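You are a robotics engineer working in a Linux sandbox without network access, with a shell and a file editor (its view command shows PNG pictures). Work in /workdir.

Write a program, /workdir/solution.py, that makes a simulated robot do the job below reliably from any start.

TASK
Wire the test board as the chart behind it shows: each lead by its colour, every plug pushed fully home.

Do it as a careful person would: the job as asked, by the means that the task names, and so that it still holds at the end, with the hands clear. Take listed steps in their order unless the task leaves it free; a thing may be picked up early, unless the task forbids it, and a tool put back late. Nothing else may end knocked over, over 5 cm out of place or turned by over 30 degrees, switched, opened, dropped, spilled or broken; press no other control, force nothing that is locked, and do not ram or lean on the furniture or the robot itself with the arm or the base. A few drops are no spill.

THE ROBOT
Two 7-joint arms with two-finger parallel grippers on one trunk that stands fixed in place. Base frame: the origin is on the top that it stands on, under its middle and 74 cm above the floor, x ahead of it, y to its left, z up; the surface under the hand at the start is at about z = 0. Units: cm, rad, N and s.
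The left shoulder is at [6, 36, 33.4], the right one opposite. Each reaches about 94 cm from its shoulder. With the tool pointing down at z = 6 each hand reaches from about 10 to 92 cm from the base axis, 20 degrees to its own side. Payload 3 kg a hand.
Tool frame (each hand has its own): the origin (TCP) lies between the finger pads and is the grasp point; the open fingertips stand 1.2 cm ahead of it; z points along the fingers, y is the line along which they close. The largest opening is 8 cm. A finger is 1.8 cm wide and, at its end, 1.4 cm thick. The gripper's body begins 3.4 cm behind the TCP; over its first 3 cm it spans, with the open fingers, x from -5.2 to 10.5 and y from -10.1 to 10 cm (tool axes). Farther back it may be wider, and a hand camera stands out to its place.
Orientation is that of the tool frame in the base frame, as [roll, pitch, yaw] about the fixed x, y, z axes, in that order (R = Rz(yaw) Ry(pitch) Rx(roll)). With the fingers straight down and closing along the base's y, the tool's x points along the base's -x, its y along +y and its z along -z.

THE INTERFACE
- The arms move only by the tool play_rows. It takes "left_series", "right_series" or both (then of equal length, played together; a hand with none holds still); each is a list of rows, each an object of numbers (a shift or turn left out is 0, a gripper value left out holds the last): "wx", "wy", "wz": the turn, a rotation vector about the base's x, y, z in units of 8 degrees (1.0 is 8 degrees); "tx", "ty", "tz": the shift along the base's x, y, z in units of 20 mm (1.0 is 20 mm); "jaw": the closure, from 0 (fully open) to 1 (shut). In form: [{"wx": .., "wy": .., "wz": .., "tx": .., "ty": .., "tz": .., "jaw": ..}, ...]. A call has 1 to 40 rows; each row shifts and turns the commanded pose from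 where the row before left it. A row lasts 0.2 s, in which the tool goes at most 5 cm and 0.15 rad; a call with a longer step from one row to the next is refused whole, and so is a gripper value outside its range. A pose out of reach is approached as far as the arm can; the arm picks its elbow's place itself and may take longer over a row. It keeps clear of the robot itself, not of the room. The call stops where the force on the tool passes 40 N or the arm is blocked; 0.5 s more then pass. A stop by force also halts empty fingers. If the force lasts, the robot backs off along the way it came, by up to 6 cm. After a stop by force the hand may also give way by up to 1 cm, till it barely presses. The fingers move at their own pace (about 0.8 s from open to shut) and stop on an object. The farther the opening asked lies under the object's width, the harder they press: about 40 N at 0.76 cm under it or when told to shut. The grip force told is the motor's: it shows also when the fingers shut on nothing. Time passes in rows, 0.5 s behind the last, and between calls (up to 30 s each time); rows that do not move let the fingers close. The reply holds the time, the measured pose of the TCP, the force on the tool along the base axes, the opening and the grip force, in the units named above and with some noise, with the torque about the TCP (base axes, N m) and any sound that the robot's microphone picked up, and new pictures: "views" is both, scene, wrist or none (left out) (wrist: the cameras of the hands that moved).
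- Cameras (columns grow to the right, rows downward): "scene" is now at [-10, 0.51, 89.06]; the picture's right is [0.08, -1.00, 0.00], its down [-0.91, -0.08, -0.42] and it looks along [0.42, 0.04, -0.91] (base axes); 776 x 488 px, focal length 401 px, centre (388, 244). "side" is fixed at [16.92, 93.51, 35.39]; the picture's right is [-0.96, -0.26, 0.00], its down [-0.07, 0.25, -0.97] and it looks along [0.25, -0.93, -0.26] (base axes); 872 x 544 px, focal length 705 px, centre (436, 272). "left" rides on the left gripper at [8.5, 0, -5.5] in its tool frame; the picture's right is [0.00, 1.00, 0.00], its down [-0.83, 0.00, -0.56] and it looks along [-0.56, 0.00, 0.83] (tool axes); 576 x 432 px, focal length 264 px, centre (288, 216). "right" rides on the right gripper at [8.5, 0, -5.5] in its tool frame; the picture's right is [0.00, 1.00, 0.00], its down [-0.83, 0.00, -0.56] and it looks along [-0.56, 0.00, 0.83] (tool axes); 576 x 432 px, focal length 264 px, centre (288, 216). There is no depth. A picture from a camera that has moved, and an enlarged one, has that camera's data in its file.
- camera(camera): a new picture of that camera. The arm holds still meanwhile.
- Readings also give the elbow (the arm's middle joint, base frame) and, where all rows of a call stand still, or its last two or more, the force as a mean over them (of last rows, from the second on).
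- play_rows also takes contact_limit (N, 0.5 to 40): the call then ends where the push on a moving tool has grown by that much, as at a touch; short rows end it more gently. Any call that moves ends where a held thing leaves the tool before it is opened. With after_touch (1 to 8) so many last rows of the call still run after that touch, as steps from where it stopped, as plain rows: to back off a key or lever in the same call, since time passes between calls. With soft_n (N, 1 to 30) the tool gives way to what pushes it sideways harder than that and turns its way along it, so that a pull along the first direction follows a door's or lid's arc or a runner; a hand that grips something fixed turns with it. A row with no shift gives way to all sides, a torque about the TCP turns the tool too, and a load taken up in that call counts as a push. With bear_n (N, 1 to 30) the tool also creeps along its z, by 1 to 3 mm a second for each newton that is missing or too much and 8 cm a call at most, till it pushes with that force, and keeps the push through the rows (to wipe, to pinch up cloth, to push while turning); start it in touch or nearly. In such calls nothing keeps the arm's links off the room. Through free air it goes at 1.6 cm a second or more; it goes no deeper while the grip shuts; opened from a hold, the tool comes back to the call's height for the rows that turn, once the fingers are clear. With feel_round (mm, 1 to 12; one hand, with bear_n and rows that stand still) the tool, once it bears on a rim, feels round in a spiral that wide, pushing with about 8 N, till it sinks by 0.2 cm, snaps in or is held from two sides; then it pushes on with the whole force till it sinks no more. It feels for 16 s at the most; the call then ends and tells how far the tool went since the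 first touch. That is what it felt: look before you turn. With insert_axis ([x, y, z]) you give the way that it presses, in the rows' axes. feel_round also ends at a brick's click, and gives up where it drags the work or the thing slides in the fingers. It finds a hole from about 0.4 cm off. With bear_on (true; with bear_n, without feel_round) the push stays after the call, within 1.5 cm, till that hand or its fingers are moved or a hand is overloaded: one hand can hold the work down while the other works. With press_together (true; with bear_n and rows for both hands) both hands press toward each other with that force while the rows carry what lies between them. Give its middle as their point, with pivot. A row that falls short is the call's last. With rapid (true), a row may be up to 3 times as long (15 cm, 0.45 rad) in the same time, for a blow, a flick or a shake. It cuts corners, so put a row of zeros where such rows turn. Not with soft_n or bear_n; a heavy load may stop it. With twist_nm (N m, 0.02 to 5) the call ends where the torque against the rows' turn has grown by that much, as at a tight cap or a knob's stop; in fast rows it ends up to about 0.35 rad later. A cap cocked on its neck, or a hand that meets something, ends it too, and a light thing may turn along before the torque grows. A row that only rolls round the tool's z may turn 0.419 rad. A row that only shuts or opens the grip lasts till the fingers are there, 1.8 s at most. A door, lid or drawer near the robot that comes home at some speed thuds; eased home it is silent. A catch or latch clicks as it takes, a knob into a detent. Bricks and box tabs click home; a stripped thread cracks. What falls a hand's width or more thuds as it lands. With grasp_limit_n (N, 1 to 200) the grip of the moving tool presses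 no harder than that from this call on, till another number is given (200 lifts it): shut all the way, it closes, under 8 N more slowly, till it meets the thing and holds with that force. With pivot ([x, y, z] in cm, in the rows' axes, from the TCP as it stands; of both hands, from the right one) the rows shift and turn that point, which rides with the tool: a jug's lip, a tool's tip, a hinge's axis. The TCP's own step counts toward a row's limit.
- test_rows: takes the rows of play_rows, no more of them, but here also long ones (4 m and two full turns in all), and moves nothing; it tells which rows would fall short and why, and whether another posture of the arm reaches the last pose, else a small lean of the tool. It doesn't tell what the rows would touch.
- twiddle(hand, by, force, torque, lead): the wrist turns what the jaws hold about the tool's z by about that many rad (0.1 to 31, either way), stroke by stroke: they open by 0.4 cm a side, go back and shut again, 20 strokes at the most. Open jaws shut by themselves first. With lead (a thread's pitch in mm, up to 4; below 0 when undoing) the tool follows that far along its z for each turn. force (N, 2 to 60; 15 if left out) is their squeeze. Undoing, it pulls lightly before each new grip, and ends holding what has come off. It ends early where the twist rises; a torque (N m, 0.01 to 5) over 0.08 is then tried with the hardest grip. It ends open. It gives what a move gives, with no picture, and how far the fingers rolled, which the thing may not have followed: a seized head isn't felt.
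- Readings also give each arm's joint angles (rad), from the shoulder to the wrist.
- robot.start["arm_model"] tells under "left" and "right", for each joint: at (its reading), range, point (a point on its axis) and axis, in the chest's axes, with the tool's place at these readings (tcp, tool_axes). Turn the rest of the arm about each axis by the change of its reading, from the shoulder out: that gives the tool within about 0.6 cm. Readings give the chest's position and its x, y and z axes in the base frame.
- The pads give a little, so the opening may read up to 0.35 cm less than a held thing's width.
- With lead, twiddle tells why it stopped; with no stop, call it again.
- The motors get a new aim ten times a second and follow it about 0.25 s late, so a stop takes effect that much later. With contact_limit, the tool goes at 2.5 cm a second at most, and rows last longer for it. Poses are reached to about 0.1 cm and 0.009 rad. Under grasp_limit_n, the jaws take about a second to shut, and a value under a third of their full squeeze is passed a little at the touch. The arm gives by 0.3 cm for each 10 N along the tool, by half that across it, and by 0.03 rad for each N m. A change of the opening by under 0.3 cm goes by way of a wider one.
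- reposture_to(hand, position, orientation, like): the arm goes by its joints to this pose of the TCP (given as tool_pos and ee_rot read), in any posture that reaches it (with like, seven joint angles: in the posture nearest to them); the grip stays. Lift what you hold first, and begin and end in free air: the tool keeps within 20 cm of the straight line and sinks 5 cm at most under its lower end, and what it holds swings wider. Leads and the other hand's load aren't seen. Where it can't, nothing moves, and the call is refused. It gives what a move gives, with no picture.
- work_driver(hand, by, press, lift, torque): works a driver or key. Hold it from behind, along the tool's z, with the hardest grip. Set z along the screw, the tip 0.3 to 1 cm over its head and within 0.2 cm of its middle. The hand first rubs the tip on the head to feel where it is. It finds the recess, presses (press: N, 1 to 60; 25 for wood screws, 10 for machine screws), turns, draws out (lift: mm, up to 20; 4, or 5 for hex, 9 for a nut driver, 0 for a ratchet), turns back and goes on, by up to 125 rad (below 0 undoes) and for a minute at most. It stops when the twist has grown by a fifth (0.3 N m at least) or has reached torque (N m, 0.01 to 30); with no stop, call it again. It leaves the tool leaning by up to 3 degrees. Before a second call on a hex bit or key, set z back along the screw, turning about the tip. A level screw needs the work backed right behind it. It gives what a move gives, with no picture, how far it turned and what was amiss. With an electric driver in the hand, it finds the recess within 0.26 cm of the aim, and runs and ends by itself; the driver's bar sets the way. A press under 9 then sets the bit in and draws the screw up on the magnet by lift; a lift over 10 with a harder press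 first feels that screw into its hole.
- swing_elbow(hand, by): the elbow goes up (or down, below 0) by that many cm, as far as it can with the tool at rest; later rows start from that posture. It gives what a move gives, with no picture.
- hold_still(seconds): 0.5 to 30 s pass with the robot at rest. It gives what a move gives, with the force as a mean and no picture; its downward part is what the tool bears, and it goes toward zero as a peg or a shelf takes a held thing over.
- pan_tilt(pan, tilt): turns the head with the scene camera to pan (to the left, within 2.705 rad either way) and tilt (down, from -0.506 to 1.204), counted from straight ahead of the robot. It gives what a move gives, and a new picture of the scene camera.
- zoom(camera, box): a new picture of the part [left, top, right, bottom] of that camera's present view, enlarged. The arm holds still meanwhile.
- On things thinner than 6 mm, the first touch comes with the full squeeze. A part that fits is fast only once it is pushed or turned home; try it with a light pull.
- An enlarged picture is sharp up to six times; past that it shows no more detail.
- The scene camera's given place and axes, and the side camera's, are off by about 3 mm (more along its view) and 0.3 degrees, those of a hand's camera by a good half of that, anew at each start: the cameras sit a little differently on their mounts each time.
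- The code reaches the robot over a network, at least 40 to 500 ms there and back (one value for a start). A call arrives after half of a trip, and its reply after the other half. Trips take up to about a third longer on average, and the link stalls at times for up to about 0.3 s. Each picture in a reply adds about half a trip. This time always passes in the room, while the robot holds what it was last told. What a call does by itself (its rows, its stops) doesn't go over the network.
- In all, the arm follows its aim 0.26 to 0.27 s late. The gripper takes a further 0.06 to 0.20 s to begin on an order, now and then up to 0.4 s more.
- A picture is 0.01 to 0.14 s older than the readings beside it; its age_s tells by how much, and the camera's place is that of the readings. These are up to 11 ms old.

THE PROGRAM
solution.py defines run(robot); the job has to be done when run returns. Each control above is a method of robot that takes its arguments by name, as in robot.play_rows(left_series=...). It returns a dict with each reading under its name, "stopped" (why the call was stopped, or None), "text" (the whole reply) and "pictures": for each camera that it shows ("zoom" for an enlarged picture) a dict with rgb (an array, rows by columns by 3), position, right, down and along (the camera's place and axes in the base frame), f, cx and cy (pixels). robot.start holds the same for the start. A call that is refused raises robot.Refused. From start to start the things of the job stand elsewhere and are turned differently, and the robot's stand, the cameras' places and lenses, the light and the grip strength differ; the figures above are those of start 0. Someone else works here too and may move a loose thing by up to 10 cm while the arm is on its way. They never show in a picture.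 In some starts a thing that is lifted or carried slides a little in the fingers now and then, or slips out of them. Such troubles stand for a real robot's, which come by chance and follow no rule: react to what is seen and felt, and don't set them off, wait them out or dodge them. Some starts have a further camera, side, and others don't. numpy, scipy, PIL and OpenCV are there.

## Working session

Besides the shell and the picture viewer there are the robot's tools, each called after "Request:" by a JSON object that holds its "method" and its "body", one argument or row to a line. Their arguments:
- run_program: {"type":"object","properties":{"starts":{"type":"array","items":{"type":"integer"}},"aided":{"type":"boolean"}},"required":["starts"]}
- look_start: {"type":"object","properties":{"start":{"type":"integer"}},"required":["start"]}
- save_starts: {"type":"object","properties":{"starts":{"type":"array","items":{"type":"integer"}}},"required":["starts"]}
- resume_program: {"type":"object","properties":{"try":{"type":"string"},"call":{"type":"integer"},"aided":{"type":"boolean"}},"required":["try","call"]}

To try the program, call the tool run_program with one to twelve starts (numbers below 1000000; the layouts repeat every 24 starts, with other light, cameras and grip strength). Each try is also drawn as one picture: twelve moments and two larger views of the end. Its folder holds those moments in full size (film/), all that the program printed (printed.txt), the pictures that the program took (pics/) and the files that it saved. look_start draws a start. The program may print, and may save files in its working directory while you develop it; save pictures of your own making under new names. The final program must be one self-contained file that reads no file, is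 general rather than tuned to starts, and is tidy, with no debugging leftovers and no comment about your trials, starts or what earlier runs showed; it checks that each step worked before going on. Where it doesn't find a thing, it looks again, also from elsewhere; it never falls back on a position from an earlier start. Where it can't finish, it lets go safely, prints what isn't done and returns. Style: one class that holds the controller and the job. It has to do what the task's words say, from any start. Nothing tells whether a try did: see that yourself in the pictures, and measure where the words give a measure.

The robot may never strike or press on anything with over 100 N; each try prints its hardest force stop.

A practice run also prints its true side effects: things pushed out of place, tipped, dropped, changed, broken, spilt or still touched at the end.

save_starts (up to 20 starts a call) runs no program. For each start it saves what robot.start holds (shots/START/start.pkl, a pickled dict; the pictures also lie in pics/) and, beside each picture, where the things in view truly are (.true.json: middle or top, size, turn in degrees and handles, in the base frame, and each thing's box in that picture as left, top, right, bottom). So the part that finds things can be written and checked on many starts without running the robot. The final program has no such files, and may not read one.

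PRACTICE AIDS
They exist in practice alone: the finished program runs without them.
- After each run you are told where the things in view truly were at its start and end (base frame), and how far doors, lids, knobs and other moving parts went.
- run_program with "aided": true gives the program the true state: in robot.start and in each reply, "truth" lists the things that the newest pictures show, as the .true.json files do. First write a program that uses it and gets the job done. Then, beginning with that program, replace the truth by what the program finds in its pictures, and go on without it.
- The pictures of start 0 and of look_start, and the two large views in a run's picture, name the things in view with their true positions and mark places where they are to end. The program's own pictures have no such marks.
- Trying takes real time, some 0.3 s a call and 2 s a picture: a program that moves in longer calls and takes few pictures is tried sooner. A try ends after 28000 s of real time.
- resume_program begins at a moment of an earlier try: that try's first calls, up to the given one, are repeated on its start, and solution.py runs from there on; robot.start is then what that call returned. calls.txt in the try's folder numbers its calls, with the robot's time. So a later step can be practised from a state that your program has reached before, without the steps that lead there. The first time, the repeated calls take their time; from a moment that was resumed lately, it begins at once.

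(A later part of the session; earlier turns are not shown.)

Request:
{"method": "run_program", "body": {
  "starts": [144,145,146,147,148,149,150,151]
}}

```text
start 144: the program ran to its end; ended at 874 s after 370 calls; force stops 0; side effects: none; picture: runs/032_start144/film.png
truly, at the start (base frame, cm): green lead middle [29.9, 10.4, 0.3]; green plug middle [36.0, 20.1, 0.8], turned -54.0 degrees; green plug middle [42.1, 11.6, 0.8], turned -54.0 degrees; yellow lead middle [16.2, -4.6, 0.5]; yellow plug middle [27.2, -1.6, 0.8], turned -100.0 degrees; yellow plug middle [26.4, -10.4, 0.8], turned -95.0 degrees; blue lead middle [26.5, 30.4, 0.3]; blue plug middle [33.9, 39.6, 0.8], turned -65.0 degrees; blue plug middle [38.3, 30.2, 0.8], turned -65.0 degrees; white lead middle [22.0, -4.0, 0.3]; white plug middle [30.7, 4.0, 0.8], turned -76.0 degrees; white plug middle [33.7, -6.0, 0.8], turned -72.0 degrees; red lead middle [14.3, -17.6, 0.3]; red plug middle [26.1, -17.2, 0.8], turned -115.0 degrees; red plug middle [21.7, -26.7, 0.8], turned -115.0 degrees; wiring chart middle [64.0, 2.1, 13.3], turned -89.0 degrees
truly, at the end (base frame, cm): green lead middle [33.7, 20.6, 1.9]; green plug middle [43.7, 28.0, 4.0], turned -90.0 degrees; green plug middle [43.7, 11.6, 4.0], turned -90.0 degrees; yellow lead middle [33.8, -0.5, 1.9]; yellow plug middle [43.7, 8.4, 4.0], turned -91.0 degrees; yellow plug middle [43.7, -9.5, 4.0], turned -90.0 degrees; blue lead middle [33.5, 12.2, 1.9]; blue plug middle [43.7, 19.5, 4.0], turned -90.0 degrees; blue plug middle [43.7, 5.0, 4.0], turned -90.0 degrees; white lead middle [34.0, -8.3, 1.9]; white plug middle [43.7, 1.6, 4.0], turned -88.0 degrees; white plug middle [43.7, -18.0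, 4.0], turned -90.0 degrees; red lead middle [34.9, -14.0, 2.5]; red plug middle [43.6, -1.6, 4.0], turned -90.0 degrees; red plug middle [43.6, -26.5, 4.0], turned -90.0 degrees

start 145: the program ran to its end; ended at 874 s after 377 calls; force stops 0; side effects: none; picture: runs/032_start145/film.png
truly, at the start (base frame, cm): green lead middle [17.2, 10.6, 0.4]; green plug middle [27.1, 16.8, 0.8], turned -84.0 degrees; green plug middle [28.5, 6.6, 0.8], turned -84.0 degrees; yellow lead middle [23.4, -9.1, 0.3]; yellow plug middle [33.6, -3.0, 0.8], turned -85.0 degrees; yellow plug middle [34.5, -13.4, 0.8], turned -85.0 degrees; blue lead middle [29.9, 36.8, 0.3]; blue plug middle [40.8, 41.5, 0.8], turned -93.0 degrees; blue plug middle [40.3, 31.1, 0.8], turned -93.0 degrees; white lead middle [25.1, 13.5, 0.3]; white plug middle [35.1, 19.9, 0.8], turned -83.0 degrees; white plug middle [36.3, 9.6, 0.8], turned -83.0 degrees; red lead middle [33.2, -31.6, 0.3]; red plug middle [41.7, -23.6, 0.8], turned -73.0 degrees; red plug middle [44.7, -33.5, 0.8], turned -73.0 degrees; wiring chart middle [63.0, 11.4, 13.3], turned -91.0 degrees
truly, at the end (base frame, cm): green lead middle [33.6, 24.9, 2.2]; green plug middle [43.7, 33.0, 4.1], turned -90.0 degrees; green plug middle [43.7, 16.7, 4.0], turned -91.0 degrees; yellow lead middle [33.7, 4.3, 2.1]; yellow plug middle [43.7, 13.3, 4.0], turned -90.0 degrees; yellow plug middle [43.8, -4.5, 4.0], turned -90.0 degrees; blue lead middle [33.5, 17.2, 1.9]; blue plug middle [43.7, 24.5, 4.0], turned -90.0 degrees; blue plug middle [43.7, 10.0, 4.0], turned -89.0 degrees; white lead middle [34.0, -3.3, 1.9]; white plug middle [43.7, 6.6, 4.0], turned -88.0 degrees; white plug middle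 [43.7, -13.0, 4.0], turned -90.0 degrees; red lead middle [35.1, -9.1, 1.9]; red plug middle [43.5, 3.3, 4.0], turned -88.0 degrees; red plug middle [43.6, -21.5, 4.0], turned -90.0 degrees

start 146: the program ran to its end; ended at 1159 s after 457 calls; force stops 0; side effects: none; picture: runs/032_start146/film.png
truly, at the start (base frame, cm): green lead middle [20.6, 1.3, 0.3]; green plug middle [27.7, 10.8, 0.8], turned -63.0 degrees; green plug middle [32.5, 1.6, 0.8], turned -63.0 degrees; yellow lead middle [20.8, -13.3, 0.3]; yellow plug middle [31.4, -7.9, 0.8], turned -89.0 degrees; yellow plug middle [31.6, -18.3, 0.8], turned -89.0 degrees; blue lead middle [26.1, 17.1, 0.3]; blue plug middle [34.3, 25.2, 0.8], turned -67.0 degrees; blue plug middle [38.4, 15.6, 0.8], turned -67.0 degrees; white lead middle [30.4, 4.3, 0.4]; white plug middle [40.7, 10.3, 0.8], turned -87.0 degrees; white plug middle [41.2, -0.1, 0.8], turned -87.0 degrees; red lead middle [28.0, -29.1, 0.3]; red plug middle [39.5, -31.2, 0.8], turned -127.0 degrees; red plug middle [33.3, -39.5, 0.8], turned -127.0 degrees; wiring chart middle [63.7, 5.6, 13.3], turned -91.0 degrees
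truly, at the end (base frame, cm): green lead middle [33.6, 19.4, 2.1]; green plug middle [43.7, 28.0, 4.0], turned -90.0 degrees; green plug middle [43.7, 11.6, 4.0], turned -90.0 degrees; yellow lead middle [33.7, -0.8, 1.8]; yellow plug middle [43.6, 8.2, 4.0], turned -86.0 degrees; yellow plug middle [43.8, -9.5, 4.0], turned -90.0 degrees; blue lead middle [33.5, 13.1, 2.0]; blue plug middle [43.7, 19.5, 4.0], turned -90.0 degrees; blue plug middle [43.7, 5.0, 4.0], turned -90.0 degrees; white lead middle [33.9, -8.6, 2.4]; white plug middle [43.6, 1.6, 4.0], turned -85.0 degrees; white plug middle [43.7, -18.0, 4.1], turned -90.0 degrees; red lead middle [35.1, -14.1, 2.0]; red plug middle [43.6, -1.6, 4.0], turned -89.0 degrees; red plug middle [43.6, -26.5, 4.0], turned -90.0 degrees
Trying again: the left hand fell short of its aim.

start 147: the program ran to its end; ended at 774 s after 336 calls; force stops 0; side effects: none; picture: runs/032_start147/film.png
truly, at the start (base frame, cm): green lead middle [25.8, 17.0, 0.4]; green plug middle [37.4, 22.2, 0.8], turned -86.0 degrees; green plug middle [35.6, 11.1, 0.9], turned -94.0 degrees; yellow lead middle [27.5, -8.8, 0.3]; yellow plug middle [39.4, -9.4, 0.8], turned -119.0 degrees; yellow plug middle [34.3, -18.5, 0.8], turned -119.0 degrees; blue lead middle [26.3, 32.4, 0.3]; blue plug middle [33.8, 41.6, 0.8], turned -65.0 degrees; blue plug middle [38.2, 32.2, 0.8], turned -65.0 degrees; white lead middle [29.3, 6.6, 0.3]; white plug middle [41.2, 5.8, 0.8], turned -120.0 degrees; white plug middle [36.0, -3.2, 0.8], turned -120.0 degrees; red lead middle [31.9, -32.3, 0.3]; red plug middle [41.8, -26.1, 0.8], turned -84.0 degrees; red plug middle [42.9, -36.5, 0.8], turned -84.0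 degrees; wiring chart middle [63.0, 2.1, 13.3], turned -90.0 degrees
truly, at the end (base frame, cm): green lead middle [33.6, 20.0, 1.9]; green plug middle [43.7, 28.0, 4.0], turned -90.0 degrees; green plug middle [43.7, 11.7, 4.0], turned -92.0 degrees; yellow lead middle [33.7, -0.7, 2.0]; yellow plug middle [43.7, 8.3, 4.0], turned -90.0 degrees; yellow plug middle [43.8, -9.5, 4.0], turned -90.0 degrees; blue lead middle [33.5, 12.1, 2.0]; blue plug middle [43.7, 19.5, 4.0], turned -90.0 degrees; blue plug middle [43.7, 4.9, 4.0], turned -87.0 degrees; white lead middle [34.1, -8.0, 1.8]; white plug middle [43.7, 1.8, 4.0], turned -92.0 degrees; white plug middle [43.7, -18.0, 4.0], turned -90.0 degrees; red lead middle [34.9, -14.0, 2.5]; red plug middle [43.6, -1.6, 4.0], turned -90.0 degrees; red plug middle [43.6, -26.5, 4.0], turned -90.0 degrees

start 148: the program ran to its end; ended at 946 s after 385 calls; force stops 0; side effects: none; picture: runs/032_start148/film.png
truly, at the start (base frame, cm): green lead middle [22.3, 12.6, 0.3]; green plug middle [31.0, 20.7, 0.8], turned -73.0 degrees; green plug middle [34.0, 10.7, 0.8], turned -73.0 degrees; yellow lead middle [30.7, -14.3, 0.3]; yellow plug middle [42.0, -10.6, 0.8], turned -98.0 degrees; yellow plug middle [40.6, -20.9, 0.8], turned -98.0 degrees; blue lead middle [26.5, 32.1, 0.3]; blue plug middle [35.9, 39.4, 0.8], turned -78.0 degrees; blue plug middle [38.1, 29.2, 0.8], turned -78.0 degrees; white lead middle [29.0, 4.5, 0.3]; white plug middle [41.0, 9.6, 0.8], turned -110.0 degrees; white plug middle [37.6, -0.2, 0.8], turned -110.0 degrees; red lead middle [22.8, -30.3, 0.3]; red plug middle [31.7, -22.7, 0.8], turned -76.0 degrees; red plug middle [34.2, -32.8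, 0.8], turned -76.0 degrees; wiring chart middle [63.0, 2.9, 13.3], turned -91.0 degrees
truly, at the end (base frame, cm): green lead middle [33.6, 20.0, 2.0]; green plug middle [43.7, 28.0, 4.0], turned -90.0 degrees; green plug middle [43.7, 11.7, 4.1], turned -92.0 degrees; yellow lead middle [33.7, -0.7, 2.1]; yellow plug middle [43.8, 8.3, 4.0], turned -90.0 degrees; yellow plug middle [43.7, -9.5, 4.0], turned -90.0 degrees; blue lead middle [33.5, 12.2, 2.0]; blue plug middle [43.7, 19.5, 4.0], turned -90.0 degrees; blue plug middle [43.7, 4.9, 4.0], turned -89.0 degrees; white lead middle [34.5, -10.0, 2.0]; white plug middle [43.7, 1.8, 4.0], turned -93.0 degrees; white plug middle [43.7, -18.0, 4.0], turned -90.0 degrees; red lead middle [35.0, -14.1, 2.2]; red plug middle [43.6, -1.6, 4.0], turned -90.0 degrees; red plug middle [43.6, -26.5, 4.0], turned -90.0 degrees

start 149: the program ran to its end; ended at 781 s after 322 calls; force stops 0; side effects: none; picture: runs/032_start149/film.png
truly, at the start (base frame, cm): green lead middle [19.9, 16.8, 0.3]; green plug middle [31.4, 19.7, 0.8], turned -102.0 degrees; green plug middle [29.2, 9.5, 0.8], turned -102.0 degrees; yellow lead middle [23.4, -11.1, 0.3]; yellow plug middle [35.0, -13.7, 0.8], turned -129.0 degrees; yellow plug middle [28.5, -21.9, 0.8], turned -129.0 degrees; blue lead middle [30.1, 39.7, 0.3]; blue plug middle [41.4, 43.1, 0.8], turned -99.0 degrees; blue plug middle [39.8, 32.8, 0.8], turned -99.0 degrees; white lead middle [23.4, 4.6, 0.3]; white plug middle [35.5, 3.8, 0.8], turned -122.0 degrees; white plug middle [30.0, -5.0, 0.8], turned -122.0 degrees; red lead middle [30.9, -30.1, 0.3]; red plug middle [42.1, -26.6, 0.8], turned -99.0 degrees; red plug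 middle [40.5, -36.8, 0.8], turned -99.0 degrees; wiring chart middle [61.9, -1.4, 13.3], turned -88.0 degrees
truly, at the end (base frame, cm): green lead middle [33.6, 19.9, 1.9]; green plug middle [43.7, 28.0, 4.0], turned -90.0 degrees; green plug middle [43.7, 11.7, 4.0], turned -91.0 degrees; yellow lead middle [33.8, -0.4, 1.9]; yellow plug middle [43.7, 8.4, 4.0], turned -93.0 degrees; yellow plug middle [43.7, -9.5, 4.0], turned -91.0 degrees; blue lead middle [33.5, 12.2, 2.1]; blue plug middle [43.7, 19.5, 4.1], turned -90.0 degrees; blue plug middle [43.7, 5.0, 4.0], turned -90.0 degrees; white lead middle [34.0, -8.8, 1.9]; white plug middle [43.6, 1.5, 4.0], turned -85.0 degrees; white plug middle [43.7, -18.0, 4.1], turned -90.0 degrees; red lead middle [34.9, -13.9, 2.7]; red plug middle [43.6, -1.6, 4.0], turned -90.0 degrees; red plug middle [43.5, -26.5, 4.1], turned -90.0 degrees

start 150: the program ran to its end; ended at 1140 s after 457 calls; force stops 0; side effects: none; picture: runs/032_start150/film.png
truly, at the start (base frame, cm): green lead middle [18.8, 12.1, 0.4]; green plug middle [30.2, 11.3, 0.8], turned -120.0 degrees; green plug middle [25.9, 2.3, 0.8], turned -121.0 degrees; yellow lead middle [25.6, 0.5, 0.4]; yellow plug middle [37.4, 0.6, 0.8], turned -112.0 degrees; yellow plug middle [33.0, -8.8, 0.8], turned -115.0 degrees; blue lead middle [29.1, 25.4, 0.3]; blue plug middle [40.3, 29.5, 0.8], turned -96.0 degrees; blue plug middle [39.2, 19.1, 0.8], turned -96.0 degrees; white lead middle [24.5, 2.0, 0.3]; white plug middle [34.5, 9.5, 0.8], turned -78.0 degrees; white plug middle [35.7, -3.4, 0.8], turned -93.0 degrees; red lead middle [29.0, -20.0, 0.3]; red plug middle [40.5, -22.3, 0.8], turned -128.0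 degrees; red plug middle [34.1, -30.5, 0.8], turned -128.0 degrees; wiring chart middle [62.2, -2.9, 13.3], turned -93.0 degrees
truly, at the end (base frame, cm): green lead middle [33.6, 19.9, 1.9]; green plug middle [43.7, 28.0, 4.0], turned -90.0 degrees; green plug middle [43.7, 11.7, 4.0], turned -91.0 degrees; yellow lead middle [33.8, -0.4, 2.0]; yellow plug middle [43.7, 8.3, 4.0], turned -90.0 degrees; yellow plug middle [43.7, -9.5, 4.0], turned -90.0 degrees; blue lead middle [33.5, 12.2, 2.0]; blue plug middle [43.7, 19.5, 4.0], turned -90.0 degrees; blue plug middle [43.7, 4.9, 4.0], turned -88.0 degrees; white lead middle [34.1, -8.1, 1.9]; white plug middle [43.7, 1.8, 4.0], turned -93.0 degrees; white plug middle [43.7, -18.0, 4.0], turned -90.0 degrees; red lead middle [34.9, -14.1, 2.5]; red plug middle [43.6, -1.6, 4.0], turned -90.0 degrees; red plug middle [43.6, -26.5, 4.0], turned -90.0 degrees
Trying again: the white plug has turned in the fingers.

start 151: the program ran to its end; ended at 731 s after 335 calls; force stops 0; side effects: none; picture: runs/032_start151/film.png
truly, at the start (base frame, cm): green lead middle [30.0, 4.2, 0.3]; green plug middle [40.4, 10.0, 0.8], turned -87.0 degrees; green plug middle [40.9, -0.4, 0.8], turned -87.0 degrees; yellow lead middle [19.6, -19.1, 0.3]; yellow plug middle [28.0, -10.6, 0.8], turned -71.0 degrees; yellow plug middle [31.4, -20.5, 0.8], turned -71.0 degrees; blue lead middle [33.5, 35.8, 0.3]; blue plug middle [45.2, 34.2, 0.8], turned -124.0 degrees; blue plug middle [39.5, 25.5, 0.8], turned -124.0 degrees; white lead middle [29.9, -17.3, 0.4]; white plug middle [41.3, -13.2, 0.8], turned -99.0 degrees; white plug middle [39.6, -23.5, 0.8], turned -99.0 degrees; red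 lead middle [31.0, -44.4, 0.3]; red plug middle [41.2, -38.5, 0.8], turned -87.0 degrees; red plug middle [41.8, -48.9, 0.8], turned -87.0 degrees; wiring chart middle [62.3, -5.1, 13.3], turned -87.0 degrees
truly, at the end (base frame, cm): green lead middle [33.6, 9.9, 1.8]; green plug middle [43.7, 18.0, 4.0], turned -88.0 degrees; green plug middle [43.7, 1.7, 4.0], turned -93.0 degrees; yellow lead middle [33.8, -10.5, 2.0]; yellow plug middle [43.7, -1.7, 4.0], turned -90.0 degrees; yellow plug middle [43.7, -19.5, 4.0], turned -90.0 degrees; blue lead middle [33.4, 2.3, 2.0]; blue plug middle [43.7, 9.5, 4.1], turned -90.0 degrees; blue plug middle [43.6, -4.9, 4.0], turned -92.0 degrees; white lead middle [34.1, -18.3, 2.0]; white plug middle [43.7, -8.2, 4.0], turned -92.0 degrees; white plug middle [43.7, -28.0, 4.0], turned -90.0 degrees; red lead middle [34.9, -24.0, 2.5]; red plug middle [43.6, -11.6, 4.0], turned -90.0 degrees; red plug middle [43.6, -36.5, 4.0], turned -90.0 degrees
Trying again: the right arm has too little room to carry the red plug.
```

View /workdir/runs/032_start146/film.png

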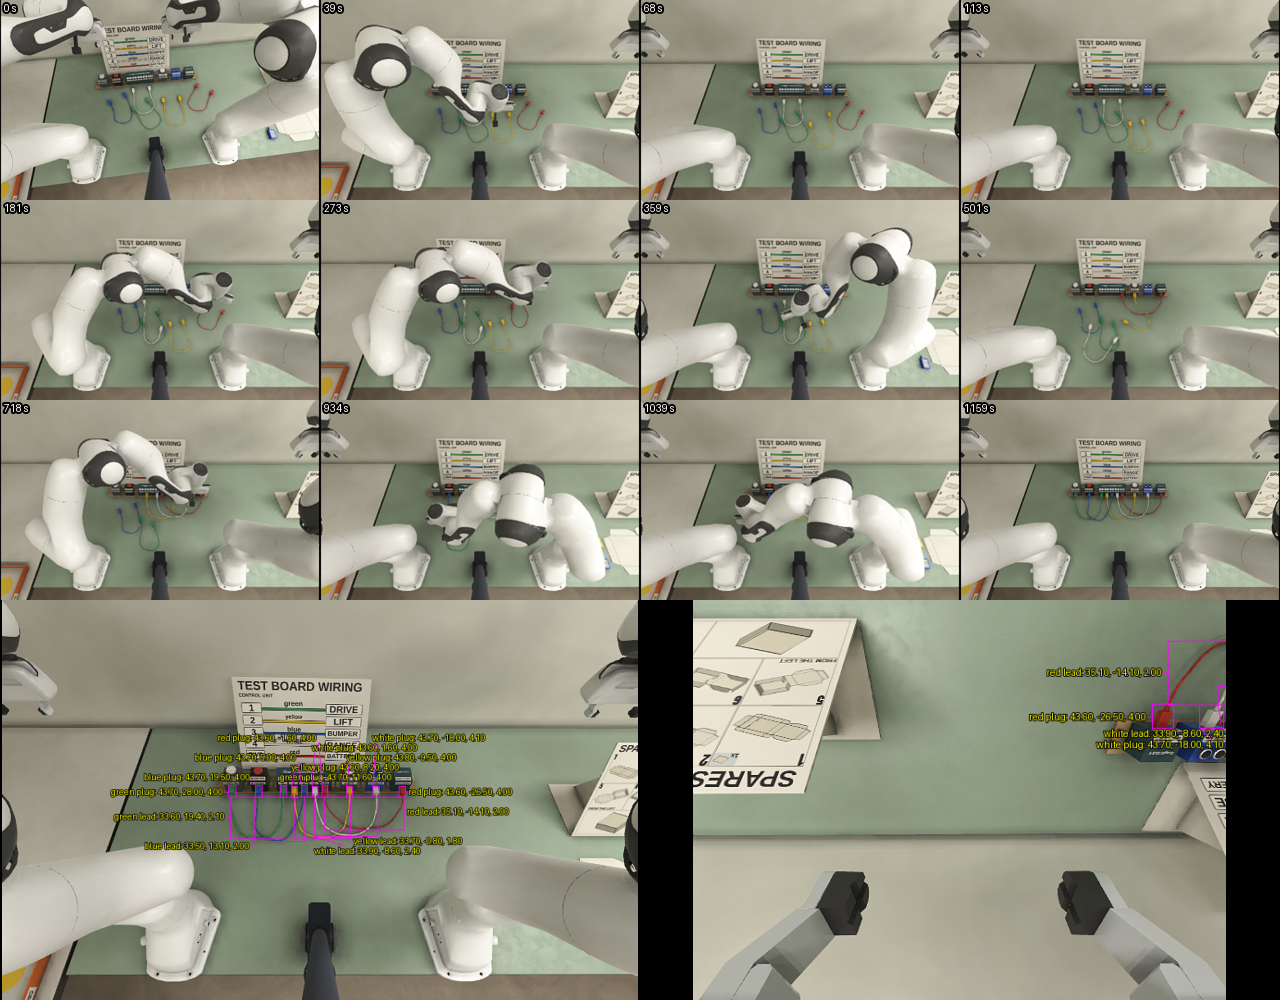

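```bash
cd /workdir && for s in 144 145 146 147 148 149 150 151; do echo "== $s"; cat runs/032_start$s/printed.txt; done; ls runs/032_start146; head -5 runs/032_start146/calls.txt
```

```text
== 144
== 145
== 146
Trying again: the left hand fell short of its aim.
== 147
== 148
== 149
== 150
Trying again: the white plug has turned in the fingers.
== 151
Trying again: the right arm has too little room to carry the red plug.
calls.txt
film
film.png
pics
printed.txt
solution.py
1 3.5 s play_rows
2 7.8 s play_rows
3 9.1 s pan_tilt
4 9.4 s zoom
5 9.8 s zoom
```

```bash
cd /workdir && cat src/90_dev.py && ls runs | tr '\n' ' ' && for f in exp1.py exp2.py exp3.py; do echo "--- $f"; head -60 $f; done
```

```text
# ================= dev hooks
import pickle as _pk, time as _tm, traceback as _tb
np.set_printoptions(precision=2, suppress=True, linewidth=200)
_LOG = open("log.txt", "w"); _JL = open("joints.txt", "w"); _D = SimpleNamespace(calls=0, truth=None, fits=[], w=None, n=0, texts=[])
def _log(*a):
    print(f"[{_D.calls}]", *a, file=_LOG, flush=True)
def _fmt(v):
    if isinstance(v, SimpleNamespace):
        return "{" + " ".join(f"{k}={_fmt(x)}" for k, x in vars(v).items() if k not in ("axes", "seen", "word", "score", "shape", "wired_by", "position", "cost")) + "}"
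    if isinstance(v, (float, np.floating)): return f"{v:.2f}"
    if isinstance(v, (list, tuple)): return "(" + " ".join(_fmt(x) for x in v) + ")"
    if isinstance(v, np.ndarray) and v.ndim > 1: return "M"
    return str(v)
class _Robot:
    def __init__(s, r):
        s.r, s.start, s.Refused = r, r.start, r.Refused
    def __getattr__(s, name):
        f = getattr(s.r, name)
        def g(**k):
            try:
                out = f(**k)
            except s.r.Refused as e:
                _log("REFUSED", name, e); raise
            _D.calls += 1
            if out.get("truth"): _D.truth = out["truth"]
            if name in ("play_rows", "reposture_to") and (out.get("stopped") or out.get("heard") or name != "play_rows"):
                h = "left" if "left_series" in k or k.get("hand") == "left" else "right"
                _log("   ", name, h, out[h + "_tool_pos"], out[h + "_contact_force"], out[h + "_width"], (out.get("stopped") or "").split(": ")[-1][:60], out.get("heard", ""), out.get(f"the {h} tool went since the first touch", ""))
            if name == "play_rows" and "short by" in out["text"]: _log("    SHORT", [l for l in out["text"].split("\n") if "short by" in l][0][-110:])
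            if name == "play_rows":
                h = "left" if "left_series" in k else "right"
                print(_D.calls, h[0], out[h + "_tool_pos"], out[h + "_joint angles"], out[h + "_contact_force"], out[h + "_width"], file=_JL, flush=True)
            if name == "test_rows" and "short" in out["text"]: _log("   ", out["text"][:200])
            return out
        return g
def _wrap(name, before=False):
    f = getattr(Wiring, name)
    def g(self, *a, **k):
        if before: _log(">", name, _fmt(a))
        try:
            out = f(self, *a, **k)
        except RuntimeError as e:
            _log("!", name, e); raise
        if not before: _log(name, _fmt(out))
        return out
    setattr(Wiring, name, g)
for _n in ("measure", "gap_at", "set_opening"): _wrap(_n)
def _ch_txt(c):
    p = c.plug
    t = f"{c.kind.__name__} {p.colour[0]}{'L' if p.side > 0 else 'R'}({p.centre[0]:.0f},{p.centre[1]:.0f}) {(c.hand or '-')[0]} {c.cost:.1f}"
    if c.kind.__name__ != "wire": t += f" ->({c.end[0][0]:.0f},{c.end[0][1]:.0f})"
    return t
def _act(name):
    f = getattr(Wiring, name)
    def g(self, c):
        _log(">", _ch_txt(c), f"sk{c.grip.skew:.2f} ln{c.grip.lean} bk{c.grip.back} sl{c.grip.slack} cl{c.grip.clear:.2f} g{c.grip.cost:.1f}{' lo' if name == 'wire' and c.height < 10 else ''}" if c.grip else "")
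        try:
            f(self, c)
        except RuntimeError as e:
            _log("!", e); raise
    g.__name__ = name
    setattr(Wiring, name, g)
for _n in ("wire", "shift", "draw_aside"): _act(_n)
for _n in ("press_home", "search", "check"): _wrap(_n, True)
_fit = fit_plug
def fit_plug(pic, shade, colour, poses, spread):
    out = _fit(pic, shade, colour, poses, spread)
    _D.colour, _D.shade = colour, shade
    c, a = poses(np.zeros((1, len(spread))))
    _D.fits.append(dict(call=_D.calls, centre0=c[0], axes0=a[0], centre=out.centre, axes=out.axes, score=out.score, n=len(spread), kind=_tb.extract_stack()[-2].name, colour=_D.colour, shade=_D.shade))
    _pk.dump(_D.fits, open("fits.pkl", "wb"))
    t = ""
    things = _D.truth.get("things", _D.truth) if isinstance(_D.truth, dict) else _D.truth
    P = [x for x in things or [] if x["name"] == _D.colour + " plug"]
    if P:
        x = min(P, key=lambda x: np.linalg.norm(out.centre - x["centre"]))
        t = f"err {out.centre + 0.15 * out.axes[:, 0] - x['centre']} tilt {x.get('tilt')} rise {np.degrees(np.arcsin(out.axes[2, 0])):.1f}"
    _log("   fit", out.values, f"{out.score:.2f}", t)
    return out
_ch = Wiring.decide
def _choices(self):
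    _log("plugs", " ".join(f"{p.colour[0]}({p.centre[0]:.0f},{p.centre[1]:.0f},{np.degrees(p.yaw):.0f}{'|' + ''.join(c[0] + '%.0f' % b for c, b in p.covers) if p.covers else ''}{'?%.1f' % p.score if p.score < 1.1 else ''})" for p in self.plugs))
    m = self.maps
    im = np.stack([m["blue"] + m["white"], m["green"] + m["yellow"] + m["white"], m["red"] + m["yellow"] + m["white"]], -1)
    cv2.imwrite(f"map_{_D.calls:03d}.png", np.clip(im * 255, 0, 255).astype(np.uint8))
    return _ch(self)
Wiring.decide = _choices
_step = Wiring.step
def _st(self):
    _pk.dump({k: v for k, v in vars(self).items() if k not in ("robot", "read_task", "align_cameras", "state", "misses", "maps", "plugs", "sweeps")} | dict(misses=[]), open(f"state_{_D.calls:03d}.pkl", "wb"))
    return _step(self)
Wiring.step = _st
def _resumed(robot):
    w = Wiring.__new__(Wiring)
    path = open("/workdir/resume.txt").read().strip()
    vars(w).update(_pk.load(open(path, "rb")))
    _D.calls = int(path[-7:-4])
    w.robot, w.state, w.plugs, w.sweeps = _Robot(robot), robot.start, [], {}
    w.read_task = w.align_cameras = lambda: None
    return w
def run(robot):
    w = Wiring(_Robot(robot)) if robot.start["time_s"] == 0 else _resumed(robot)
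    try:
        w.run()
    finally:
        _log("end", w.state["time_s"], [s.wired_by and s.wired_by[0] for s in w.sockets])
        print("calls", _D.calls, "time", w.state["time_s"], "wired", sum(bool(s.wired_by) for s in w.sockets))
003_start0 004_start0 005_start0 006_start0 007_start0 008_start1 008_start10 008_start11 008_start12 008_start2 008_start3 008_start4 008_start5 008_start6 008_start7 008_start8 008_start9 009_start0 010_start0 011_start6 012_start0 012_start1 012_start2 012_start3 012_start6 012_start7 013_start12 013_start13 013_start2 013_start22 013_start3 013_start4 013_start5 014_start0 015_start0 015_start1 015_start16 015_start2 015_start22 015_start4 015_start7 015_start9 016_start1 016_start13 016_start16 016_start2 016_start20 016_start22 016_start6 016_start9 017_start14 017_start16 017_start18 017_start2 017_start22 017_start23 017_start6 017_start9 018_start26 018_start27 018_start29 018_start30 018_start32 018_start33 018_start34 018_start38 018_start40 018_start42 018_start46 018_start47 019_start27 019_start32 019_start33 019_start40 019_start42 019_start46 019_start47 019_start53 020_start48 020_start49 020_start52 020_start55 021_start35 021_start36 021_start37 021_start39 021_start41 021_start43 021_start44 021_start45 022_start56 022_start62 022_start63 022_start68 022_start70 022_start87 023_start39 023_start56 023_start62 023_start68 023_start70 023_start87 024_start101 024_start102 024_start105 024_start106 024_start112 024_start114 024_start98 024_start99 025_start100 025_start103 025_start107 025_start108 025_start109 025_start113 025_start96 025_start97 026_start113 027_start113 028_start113 029_start104 029_start110 029_start111 029_start115 029_start116 029_start117 029_start118 029_start119 030_start105 030_start113 031_start120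 031_start122 031_start126 031_start127 031_start129 031_start132 031_start133 031_start137 032_start144 032_start145 032_start146 032_start147 032_start148 032_start149 032_start150 032_start151 --- exp1.py
IDS={0: [58.56, 24.18, 32.2, 64.35, -24.64, 33.94], 1: [51.95, 42.55, 31.65, 58.47, -5.75, 29.53], 2: [56.93, 30.07, 35.33, 49.26, -19.04, 27.11], 3: [62.45, 26.62, 31.1, 49.35, -16.41, 37.8], 4: [59.69, 23.65, 27.34, 57.95, -20.33, 30.86], 5: [55.05, 27.73, 28.56, 57.41, -22.95, 28.59], 6: [51.09, 25.91, 31.07, 50.11, -20.36, 30.46], 7: [59.04, 6.53, 29.3, 44.99, -36.76, 28.16], 8: [49.49, 21.31, 27.21, 58.19, -17.03, 31.63], 9: [47.35, 47.66, 33.55, 58.4, 2.75, 33.77], 10: [47.37, 26.51, 33.4, 65.17, -25.06, 37.72], 11: [59.94, 27.13, 37.8, 61.51, -17.92, 27.59], 12: [59.93, 25.96, 35.98, 49.27, -17.21, 34.85], 13: [46.71, 25.38, 31.37, 56.37, -26.46, 33.48], 14: [47.24, 28.18, 37.29, 56.68, -16.71, 36.47], 15: [55.67, 31.3, 33.67, 55.66, -17.0, 35.23], 16: [59.79, 34.27, 30.28, 56.49, -22.55, 32.26], 17: [52.67, 10.72, 32.4, 52.52, -45.64, 35.46], 18: [58.65, 30.85, 30.81, 52.06, -13.22, 31.73], 19: [60.72, 26.32, 37.33, 61.33, -21.1, 36.98], 20: [47.05, 47.92, 36.64, 48.52, 0.24, 29.74], 21: [54.99, 28.68, 37.15, 62.46, -24.17, 37.77], 22: [57.5, 26.78, 30.56, 53.22, -23.44, 31.91], 23: [47.55, 20.28, 31.43, 56.55, -20.26, 29.87]}

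def which(robot):
    p=np.array(robot.start['left_tool_pos']+robot.start['right_tool_pos'])
    return min(IDS,key=lambda i:np.linalg.norm(p-IDS[i]))
def x_shift(self, plug, spot, yaw, z=3.5):
    sock = min(self.sockets, key=lambda s: abs(self.place_of(s)[1]-spot[1]))
    opts=[]
    for hand in HANDS:
        g=self.grip_on(hand, plug, sock)
        if g:
            end=(at_height(spot,g.position[2]), tool_axes(yaw,g.lean))
            g.cost+=strain(hand,*end)
            opts.append((g.cost,hand,g,end))
    for _,hand,g,end in sorted(opts,key=lambda o:o[0]):
        if self.reaches(hand,*self.flight(self.pose(hand),(g.position,g.axes)),(at_height(g.position,z),g.axes),(at_height(end[0],z),end[1]),end): break
    else:
        _log('no way'); return
    _log('shift',hand,plug.colour,plug.centre,spot)
    self.measure(hand, min(self.sockets, key=lambda s: abs(self.place_of(s)[1]+(10 if hand=='left' else -10)))) if not any(hand in s.seen for s in self.sockets) else None
    self.pick(hand,plug,g)
    p,a=self.pose(hand)
    ok=self.move(hand,(at_height(p,z),a),(at_height(end[0],z),end[1]),step=1.0,contact_limit=3.0)
    p,a=self.pose(hand)
    self.move(hand,(at_height(p,end[0][2]+0.1),a),step=0.5,contact_limit=3.0)
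    self.set_opening(hand,2.6)
    self.move(hand,(at_height(p,8),a),step=1.0,contact_limit=3.0)
def x_find(self,c,side):
    colour=[k for k in TINTS if k[0]==c][0]
    P=self.pairs(colour)
    return P[0] if side=='L' else P[-1]
def run(robot):
    i=which(robot)
    w = Wiring(_Robot(robot))
    for hand in HANDS: w.park(hand)
    w.read_task(); w.align_cameras()
    for act in SCRIPT[i]+[None]:
        w.survey(); w.choices()
        if not act: break
        _log('ACT',act)
        try:
            if act[0]=='s':
                plug,_=x_find(w,*act[1])
                x_shift(w,plug,np.array([act[2],act[3],0.]),np.radians(act[4]),*act[5:])
            else:
                plug,socket=x_find(w,*act[1])
                ch=[c for c in w.choices() if c.grip and np.allclose(c.plug.centre,plug.centre)]
                c=next(filter(w.feasible,ch))
                w.wire(c.plug,c.socket,c.grip)
        except (RuntimeError,StopIteration,IndexError) as e:
            _log('FAIL',repr(e))
SCRIPT={3:[('s','yR',23,-21,0),('s','yL',23,-12,0),('w','wR'),('w','wL'),('w','yL'),('w','yR')],
 12:[('s','yR',24,-22,-20),('s','yL',24,-14,-20),('w','wR'),('w','wL'),('w','yL'),('w','yR')],
 4:[('s','rR',36,-42,0),('s','rL',36,-34,0),('s','yL',24,-11,0,6.0),('s','yR',24,-20,0,6.0),('w','wR'),('w','wL')],
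 22:[('s','wL',38,-3,0),('s','bL',34,44,20),('s','bR',36,35,0),('w','gL'),('w','gR')],
 13:[('s','yR',23,-21,0),('s','gR',25,8,0),('s','yL',23,-13,0),('w','wR'),('w','wL')],
 5:[('w','wR'),('w','wL'),('w','yL'),('w','yR')],
 2:[('w','wR'),('w','wL'),('w','yL'),('w','yR')]}
_cw=Wiring.carry_way
def cw(self,start,end):
--- exp2.py

def run(robot):
    w = Wiring(robot)
    for hand in HANDS: w.park(hand)
    w.read_task()
    out={}
    hand='left'
    front=(np.array([40.0,0.0,8.8]),tool_axes(0,LEAN))
    w.fly(hand,*front,opening=8.0)
    import pickle
    for yaw in (0.0,0.8,-0.8,1.5,-1.5):
        print('yaw',yaw)
        for x in (42,37,32,28,25,22,19):
            line=''
            for y in range(55,-46,-5):
                if yaw and y%10: line+=' '; continue
                a=tool_axes(yaw,LEAN);p=np.array([x,y,1.55])
                rows=w.rows(hand,[(at_height(front[0],12),front[1]),(at_height(p,12),a),(p,a)],np.inf,np.inf)
                t=robot.test_rows(left_series=rows)['text']
                c='.' if 'fall short' not in t else 'B' if "robot's body" in t else 'O' if 'other arm' in t else 'S' if 'stretched' in t else 'J' if 'joint' in t else '?'
                out[yaw,x,y]=t
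                line+=c
            print(x,line,flush=True)
    pickle.dump(out,open('reach.pkl','wb'))
    w.park(hand)
--- exp3.py

# experiment: plugs sit in the fingers other than the program thinks
_rng = np.random.default_rng(int(_tm.time() * 1000) % 100000)
_pick = Wiring.pick
_D.odd = []
def _odd_pick(self, choice):
    g0 = choice.grip
    if choice.kind != self.wire or (self.misses[:-1] and self.misses[-2].plug.socket is choice.plug.socket and _rng.random() < .6):
        return _pick(self, choice)
    for _ in range(6):
        lean, back = _rng.uniform(-0.35, 0.75), _rng.uniform(-0.3, 0.95)
        g = self.grip_on(choice.hand, choice.plug, [(0, g0.skew, lean, back, g0.slack)])
        if g and g.cost < g0.cost + 2 and self.reaches(choice.hand, *self.flight(self.pose(choice.hand), (g.position + 8 * UP, g.axes)), (g.position, g.axes), (g.position + 10 * UP, g.axes)):
            break
    else:
        return _pick(self, choice)
    choice.grip = g
    true = _pick(self, choice)
    ax = tool_axes(0.0, g0.lean)
    dz = (g.position[2] - g0.position[2]) + (true.centre @ tool_axes(0.0, g.lean).T)[2]
    nominal = SimpleNamespace(centre=np.array([g0.back, 0, dz]) @ ax, axes=ax.T)
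    p, a = self.pose(choice.hand)
    _D.odd.append(dict(call=_D.calls, true=true, nominal=nominal)); _pk.dump(_D.odd, open("odd.pkl", "wb"))
    _log(f"ODD pitch {np.degrees(g0.lean - lean):.0f} back {back - g0.back:.2f}")
    return nominal
Wiring.pick = _odd_pick
```

```bash
cd /workdir && grep -h -i "gap" runs/031_start137/log.txt | head -40; grep -il "pop" runs/*/log.txt | tr '\n' ' '
```

```text
[353] gap_at 0.06
[355] gap_at -0.03
[357] gap_at 0.02
[359] gap_at -0.02
[361] gap_at -0.03
[363] gap_at -0.03
[365] gap_at -0.03
[368] gap_at -0.05
[370] gap_at -0.01
[372] gap_at -0.07
runs/012_start0/log.txt runs/012_start1/log.txt runs/012_start2/log.txt runs/015_start2/log.txt runs/016_start9/log.txt runs/017_start18/log.txt runs/022_start70/log.txt runs/022_start87/log.txt 
```

```bash
cd /workdir && python - <<'E'
import glob,re,numpy as np
allg=[]
for f in sorted(glob.glob('runs/0[23]*/log.txt')):
    t=open(f).read()
    g=re.findall(r'gap_at (\S+)',t)
    if int(f[5:8])>=24:
        print(f[5:-8],' '.join(g),'PH' if 'press_home' in t else '')
    allg+=[float(x) for x in g if x!='None']
allg=np.array(allg)
print(len(allg),np.percentile(allg,[1,5,25,50,75,90,95,99]))
E
grep -B3 -A8 press_home runs/0[12]*/log.txt | cut -c1-170 | head -120
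```

```text
024_start101 -0.02 -0.03 -0.07 -0.04 -0.02 -0.04 -0.04 -0.03 0.01 0.03 
024_start102 0.08 -0.02 -0.05 -0.06 -0.04 -0.06 -0.16 -0.05 -0.01 0.11 
024_start105 -0.06 -0.04 0.02 0.01 -0.07 -0.07 -0.04 0.03 0.11 -0.07 
024_start106 -0.03 -0.04 0.10 -0.09 0.01 -0.15 -0.04 -0.14 0.02 -0.03 
024_start112 0.06 -0.04 -0.06 -0.03 -0.04 -0.05 -0.08 -0.06 0.08 -0.03 
024_start114 0.05 0.01 -0.06 -0.02 -0.06 -0.04 -0.04 -0.10 -0.02 -0.02 
024_start98 0.01 0.08 -0.06 -0.10 -0.09 -0.07 0.09 -0.04 -0.01 0.07 
024_start99 0.05 0.09 -0.04 -0.03 -0.05 0.00 -0.04 -0.07 -0.05 -0.02 
025_start100 -0.06 0.02 0.01 -0.01 -0.01 -0.04 0.00 -0.01 -0.03 0.05 
025_start103 -0.03 -0.00 0.04 0.01 -0.03 -0.06 -0.07 -0.01 -0.08 0.00 
025_start107 -0.08 0.00 -0.03 -0.05 -0.01 0.01 -0.03 -0.08 0.05 0.09 
025_start108 0.01 -0.01 0.07 0.02 -0.07 -0.03 -0.08 -0.04 0.32 -0.07 -0.10 0.02 -0.02 0.04 -0.00 -0.06 -0.03 -0.06 -0.04 -0.06 -0.09 PH
025_start109 -0.04 0.07 -0.06 -0.03 -0.05 -0.03 -0.06 -0.08 0.02 0.06 
025_start113 the 
runs/012_start1/log.txt-[124] set_opening 2.03
runs/012_start1/log.txt-[127]    fit [-0.49 -0.13  0.  ] 0.88 err [-0.21 -0.09  0.27] tilt 92 rise -0.0
runs/012_start1/log.txt-[127] gap_at 0.49
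runs/012_start1/log.txt:[127] > press_home ({colour=green across=26.06} 0.49)
runs/012_start1/log.txt-[130]     play_rows right [41.1, 33.04, 5.06] [-8.5, 0.1, -0.6] 1.09  snap [0.42, -0.03, 0.13]
runs/012_start1/log.txt-[133]    fit [ 0.05 -0.   -0.  ] 0.90 err [-0.07 -0.07  0.17] tilt 89 rise -0.0
runs/012_start1/log.txt-[133] gap_at -0.05
runs/012_start1/log.txt-[136] plugs g(33,14,-98|1.3|-5.8r) y(33,-3,5|1.3|2.4l) y(34,-13,2|1.3|3.2l) r(42,-24,16|1.3|8.2l) r(45,-33,14|1.3|10.1r)
runs/012_start1/log.txt-[137]     right hand would fall short: row 4, 5, 6, 7, 8 (row 4: the arm would meet the robot's body; short by 1.1 cm and 0.244 rad; another postu
runs/012_start1/log.txt-[138] > wire ({colour=green centre=[32.72 13.9   0.75] yaw=-1.71} {colour=green across=9.74} {hand=left skew=0.00 lean=0.21 back=0.35 slack=1.50 c
runs/012_start1/log.txt-[142] measure [44.8  16.41  4.3 ]
runs/012_start1/log.txt-[144]    fit [-0.25 -0.21 -0.1 ] 0.68 err [-0.26 -0.15 -0.07] tilt 91 rise -0.0
--
runs/012_start1/log.txt-[290] gap_at 0.02
runs/012_start1/log.txt-[292]    fit [-0.21 -0.22  0.  ] 0.78 err [-0.26 -0.21  0.29] tilt 91 rise -0.0
runs/012_start1/log.txt-[292] gap_at 0.21
runs/012_start1/log.txt:[292] > press_home ({colour=yellow across=6.42} 0.21)
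runs/012_start1/log.txt-[298]    fit [-0.01 -0.11  0.  ] 0.90 err [-0.15 -0.19  0.29] tilt 90 rise -0.0
runs/012_start1/log.txt-[298] gap_at 0.01
runs/012_start1/log.txt-[300]    fit [0.06 0.   0.  ] 0.89 err [ 0.   -0.19  0.29] tilt 90 rise -0.0
runs/012_start1/log.txt-[300] gap_at -0.06
runs/012_start1/log.txt-[302]    fit [ 0.03  0.   -0.  ] 0.92 err [-0.23 -0.16  0.36] tilt 90 rise -0.0
runs/012_start1/log.txt-[302] gap_at -0.03
runs/012_start1/log.txt-[304]    fit [-0.    0.16 -0.  ] 0.89 err [-0.12 -0.15  0.27] tilt 89 rise -0.0
runs/012_start1/log.txt-[304] gap_at 0.00
--
runs/012_start2/log.txt-[242] gap_at None
runs/012_start2/log.txt-[244]    fit [-0.43  0.22  0.  ] 0.50 err [ 0.09 -0.18 -0.05] tilt 89 rise 0.0
runs/012_start2/log.txt-[244] gap_at 0.43
runs/012_start2/log.txt:[244] > press_home ({colour=white across=-19.71} 0.43)
runs/012_start2/log.txt-[246]     play_rows left [39.6, -18.25, 4.75] [-0.9, 0.3, 0.7] 1.08 the force on the tool changed by as much as was asked; the c  
runs/012_start2/log.txt-[249]    fit [-0.7   0.22  0.  ] 0.52 err [-0.18 -0.19  0.15] tilt 94 rise 0.0
runs/012_start2/log.txt-[249] gap_at 0.70
runs/012_start2/log.txt:[249] > press_home ({colour=white across=-19.71} 0.70)
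runs/012_start2/log.txt-[251]     play_rows left [39.62, -18.13, 4.82] [-0.3, 0.2, 0.1] 1.06 the force on the tool changed by as much as was asked; the c  
runs/012_start2/log.txt-[254]    fit [-0.69  0.4  -0.  ] 0.57 err [-0.17 -0.01  0.05] tilt 93 rise 0.0
runs/012_start2/log.txt-[254] gap_at 0.69
runs/012_start2/log.txt-[256]    fit [ 0.09  0.02 -0.  ] 0.90 err [ 0.29 -0.09 -0.05] tilt 90 rise 0.0
runs/012_start2/log.txt-[256] gap_at -0.09
runs/012_start2/log.txt-[259]    fit [ 0.06 -0.03 -0.  ] 0.90 err [-0.1  -0.09  0.21] tilt 89 rise 0.0
runs/012_start2/log.txt-[259] gap_at -0.06
runs/012_start2/log.txt-[261]    fit [-0.01  0.01 -0.  ] 0.92 err [-0.23 -0.14  0.26] tilt 90 rise 0.0
--
runs/012_start6/log.txt-[96] set_opening 2.01
runs/012_start6/log.txt-[99]    fit [-0.89  0.05 -0.  ] 0.78 err [-0.27 -0.14  0.38] tilt 97 rise 0.0
runs/012_start6/log.txt-[99] gap_at 0.89
runs/012_start6/log.txt:[99] > press_home ({colour=white across=-0.15} 0.89)
runs/012_start6/log.txt-[102]     play_rows right [41.13, 1.62, 4.92] [-1.1, 0.5, 0.2] 1.02 it sank and bears again, or is held from two sides; the comm snap [0.71, 0.0, 
runs/012_start6/log.txt-[105]    fit [ 0.02 -0.   -0.  ] 0.88 err [-0.06 -0.1   0.08] tilt 90 rise 0.0
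runs/012_start6/log.txt-[105] gap_at -0.02
runs/012_start6/log.txt-[107]     reposture_to right [40.01, -62.01, 42.0] [0.3, -1.1, 0.1] 8.0   
runs/012_start6/log.txt-[109] plugs b(39,19,-6|1.3|4.8r) g(31,11,20|1.3|6.1r) b(40,29,-4|1.3|8.0r) g(37,0,8|1.3|9.0l) r(34,-31,-39|1.3|9.0l) r(41,-22,-37|1.3|13.7X)
runs/012_start6/log.txt-[110] > wire ({colour=blue centre=[39.05 18.98  0.75] yaw=-0.10} {colour=blue across=3.17} {hand=right skew=0.00 lean=0.21 back=0.35 slack=1.50 cl
runs/012_start6/log.txt-[114] measure [44.99  4.9   4.1 ]
runs/012_start6/log.txt-[116]    fit [-0.04  0.06 -0.02] 0.87 err [-0.05 -0.08  0.04] tilt 90 rise -0.0
--
runs/016_start16/log.txt-[448] set_opening 2.00
runs/016_start16/log.txt-[451]    fit [-0.4  -0.01  0.  ] 0.87 err [0.14 0.03 0.11] tilt 89 rise 0.0
runs/016_start16/log.txt-[451] gap_at 0.40
runs/016_start16/log.txt:[451] > press_home ({colour=white across=-20.02 home=False} 0.40)
runs/016_start16/log.txt-[454]     play_rows left [41.15, -17.95, 5.01] [-7.5, -1.1, -1.3] 1.0  snap [0.49, 0.09, 0.02]
runs/016_start16/log.txt-[457]    fit [ 0.08 -0.01 -0.  ] 0.88 err [0.22 0.03 0.11] tilt 89 rise 0.0
runs/016_start16/log.txt-[457] gap_at -0.08
runs/016_start16/log.txt-[460] plugs y(18,-9,-4) y(18,-17,-3)
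runs/016_start16/log.txt-[460] top wire yL(18,-9) l 1.2; shift yL(18,-9) l 5.6 ->(20,-5); shift yR(18,-17) l 5.6 ->(23,-19); wire yR(18,-17) l 6.8; draw_aside yL(18,-9) l
runs/016_start16/log.txt-[461]     left hand would fall short: row 4 (row 4: the arm would meet the robot's body; short by 5.3 cm and 0.0 rad; another posture of the arm 
runs/016_start16/log.txt-[462]     right hand would fall short: row 2, 3, 4, 5, 6, 7, 8, 9 (row 2: the arm would meet the robot's body; short by 35.1 cm and 0.209 rad; an
runs/016_start16/log.txt-[463]     left hand would fall short: row 4 (row 4: the arm would meet the robot's body; short by 5.3 cm and 0.0 rad; another posture of the arm 
--
runs/016_start22/log.txt-[100] set_opening 2.09
runs/016_start22/log.txt-[103]    fit [-0.78 -0.03 -0.  ] 0.99 err [-0.35 -0.2   0.15] tilt 95 rise 0.0
runs/016_start22/log.txt-[103] gap_at 0.78
runs/016_start22/log.txt:[103] > press_home ({colour=yellow across=-11.39 home=False} 0.78)
runs/016_start22/log.txt-[106]     play_rows left [41.15, -9.58, 4.81] [-1.9, -0.1, -0.2] 1.1 it sank and bears again, or is held from two sides; the comm snap [0.67, 0.0
runs/016_start22/log.txt-[109]    fit [0.   0.01 0.  ] 0.91 err [-0.16 -0.16 -0.04] tilt 91 rise 0.0
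runs/016_start22/log.txt-[109] gap_at -0.00
runs/016_start22/log.txt-[112] plugs y(32,1,19) g(37,20,-26|b) g(32,11,-30) b(31,35,37) b(38,27,30|g) w(41,13,5|g) w(21,3,-31)
runs/016_start22/log.txt-[112] top wire yL(32,1) l -8.0; shift yL(32,1) l -6.4 ->(26,-1); shift wR(21,3) r -6.4 ->(26,5); shift bL(31,35) r -5.6 ->(36,35); shift gR(32,11
runs/016_start22/log.txt-[113] > wire yL(32,1) l -8.0 sk0.00 ln0.21 bk0.35 sl1.5 cl0.30 g0.0
runs/016_start22/log.txt-[117] measure [44.85  8.14  3.9 ]
runs/016_start22/log.txt-[120]    fit [ 0.27 -0.12  0.01] 0.92 err [-0.06 -0.21 -0.13] tilt 90 rise 0.0
--
runs/017_start14/log.txt-[320] set_opening 2.00
runs/017_start14/log.txt-[323]    fit [-0.13 -0.   -0.  ] 0.88 err [ 0.1  -0.04 -0.18] tilt 89 rise 0.0
runs/017_start14/log.txt-[323] gap_at 0.13
runs/017_start14/log.txt:[323] > press_home ({colour=white across=-19.80 home=False} 0.13)
runs/017_start14/log.txt-[326]     play_rows left [41.09, -18.07, 4.25] [-7.9, 0.1, 0.6] 1.06  snap [0.17, -0.06, -0.03]
runs/017_start14/log.txt-[329]    fit [ 0.06 -0.01 -0.  ] 0.89 err [ 0.1  -0.04 -0.28] tilt 89 rise 0.0
runs/017_start14/log.txt-[329] gap_at -0.06
runs/017_start14/log.txt-[329] > check ()
runs/017_start14/log.txt-[331]    fit [ 0.02 -0.01 -0.  ] 0.91 err [ 0.01 -0.05 -0.15] tilt 89 rise 0.0
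runs/017_start14/log.txt-[331] gap_at -0.02
runs/017_start14/log.txt-[333]    fit [ 0.   -0.03 -0.  ] 0.90 err [ 0.16 -0.08 -0.19] tilt 90 rise 0.0
runs/017_start14/log.txt-[333] gap_at -0.00
--
runs/017_start18/log.txt-[162] set_opening 2.01
runs/017_start18/log.txt-[165]    fit [-0.23  0.01 -0.  ] 0.86 err [-0.13  0.19  0.07] tilt 92 rise 0.0
runs/017_start18/log.txt-[165] gap_at 0.23
runs/017_start18/log.txt:[165] > press_home ({colour=white across=-19.84 home=False} 0.23)
runs/017_start18/log.txt-[168]     play_rows right [41.11, -17.91, 4.49] [-7.8, 0.3, 0.7] 1.05  snap [0.18, -0.09, -0.03]
runs/017_start18/log.txt-[171]    fit [ 0.    0.07 -0.  ] 0.89 err [-0.01  0.14 -0.03] tilt 90 rise 0.0
runs/017_start18/log.txt-[171] gap_at -0.00
runs/017_start18/log.txt-[173]     reposture_to right [39.97, -62.06, 42.06] [0.4, -0.4, 0.2] 8.0   
runs/017_start18/log.txt-[175] plugs g(33,25,-6) g(25,17,-4) b(33,42,14) b(35,31,12) w(39,9,56|y?0.9)
runs/017_start18/log.txt-[176] > wire wL(39,9) l -4.3 sk-0.60 ln0.21 bk0.85 sl1.5 cl0.30 g3.7
runs/017_start18/log.txt-[181] measure [44.77  1.68  4.18]
runs/017_start18/log.txt-[184]    fit [-0.4  -0.95 -0.05] 0.79 err [-0.16 -0.08  0.13] tilt 90 rise 0.0
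--
runs/017_start18/log.txt-[212] > check ()
runs/017_start18/log.txt-[214]    fit [-0.4  -0.21 -0.  ] 0.51 err [-0.13  0.07  0.1 ] tilt 88 rise 0.0
runs/017_start18/log.txt-[214] gap_at 0.40
runs/017_start18/log.txt:[214] > press_home ({colour=yellow across=6.44 home=False} 0.40)
runs/017_start18/log.txt-[220]    fit [-0.32 -0.31  0.  ] 0.69 err [-0.35 -0.12  0.3 ] tilt 93 rise 0.0
runs/017_start18/log.txt-[220] gap_at 0.32
runs/017_start18/log.txt:[220] > press_home ({colour=yellow across=6.44 home=False} 0.32)
runs/017_start18/log.txt-[226]    fit [ 0.05 -0.05 -0.  ] 0.92 err [-0.18 -0.07  0.2 ] tilt 90 rise 0.0
runs/017_start18/log.txt-[226] gap_at -0.05
runs/017_start18/log.txt-[228]    fit [-0.02 -0.19  0.  ] 0.81 err [-0.01 -0.1   0.19] tilt 90 rise 0.0
runs/017_start18/log.txt-[228] gap_at 0.02
runs/017_start18/log.txt-[230]    fit [-0.29 -0.01 -0.  ] 0.06 err [ -0.42 -17.81   0.16] tilt 90 rise 0.0Traceback (most recent call last):
  File "<stdin>", line 8, in <module>
ValueError: could not convert string to float: 'the'
```

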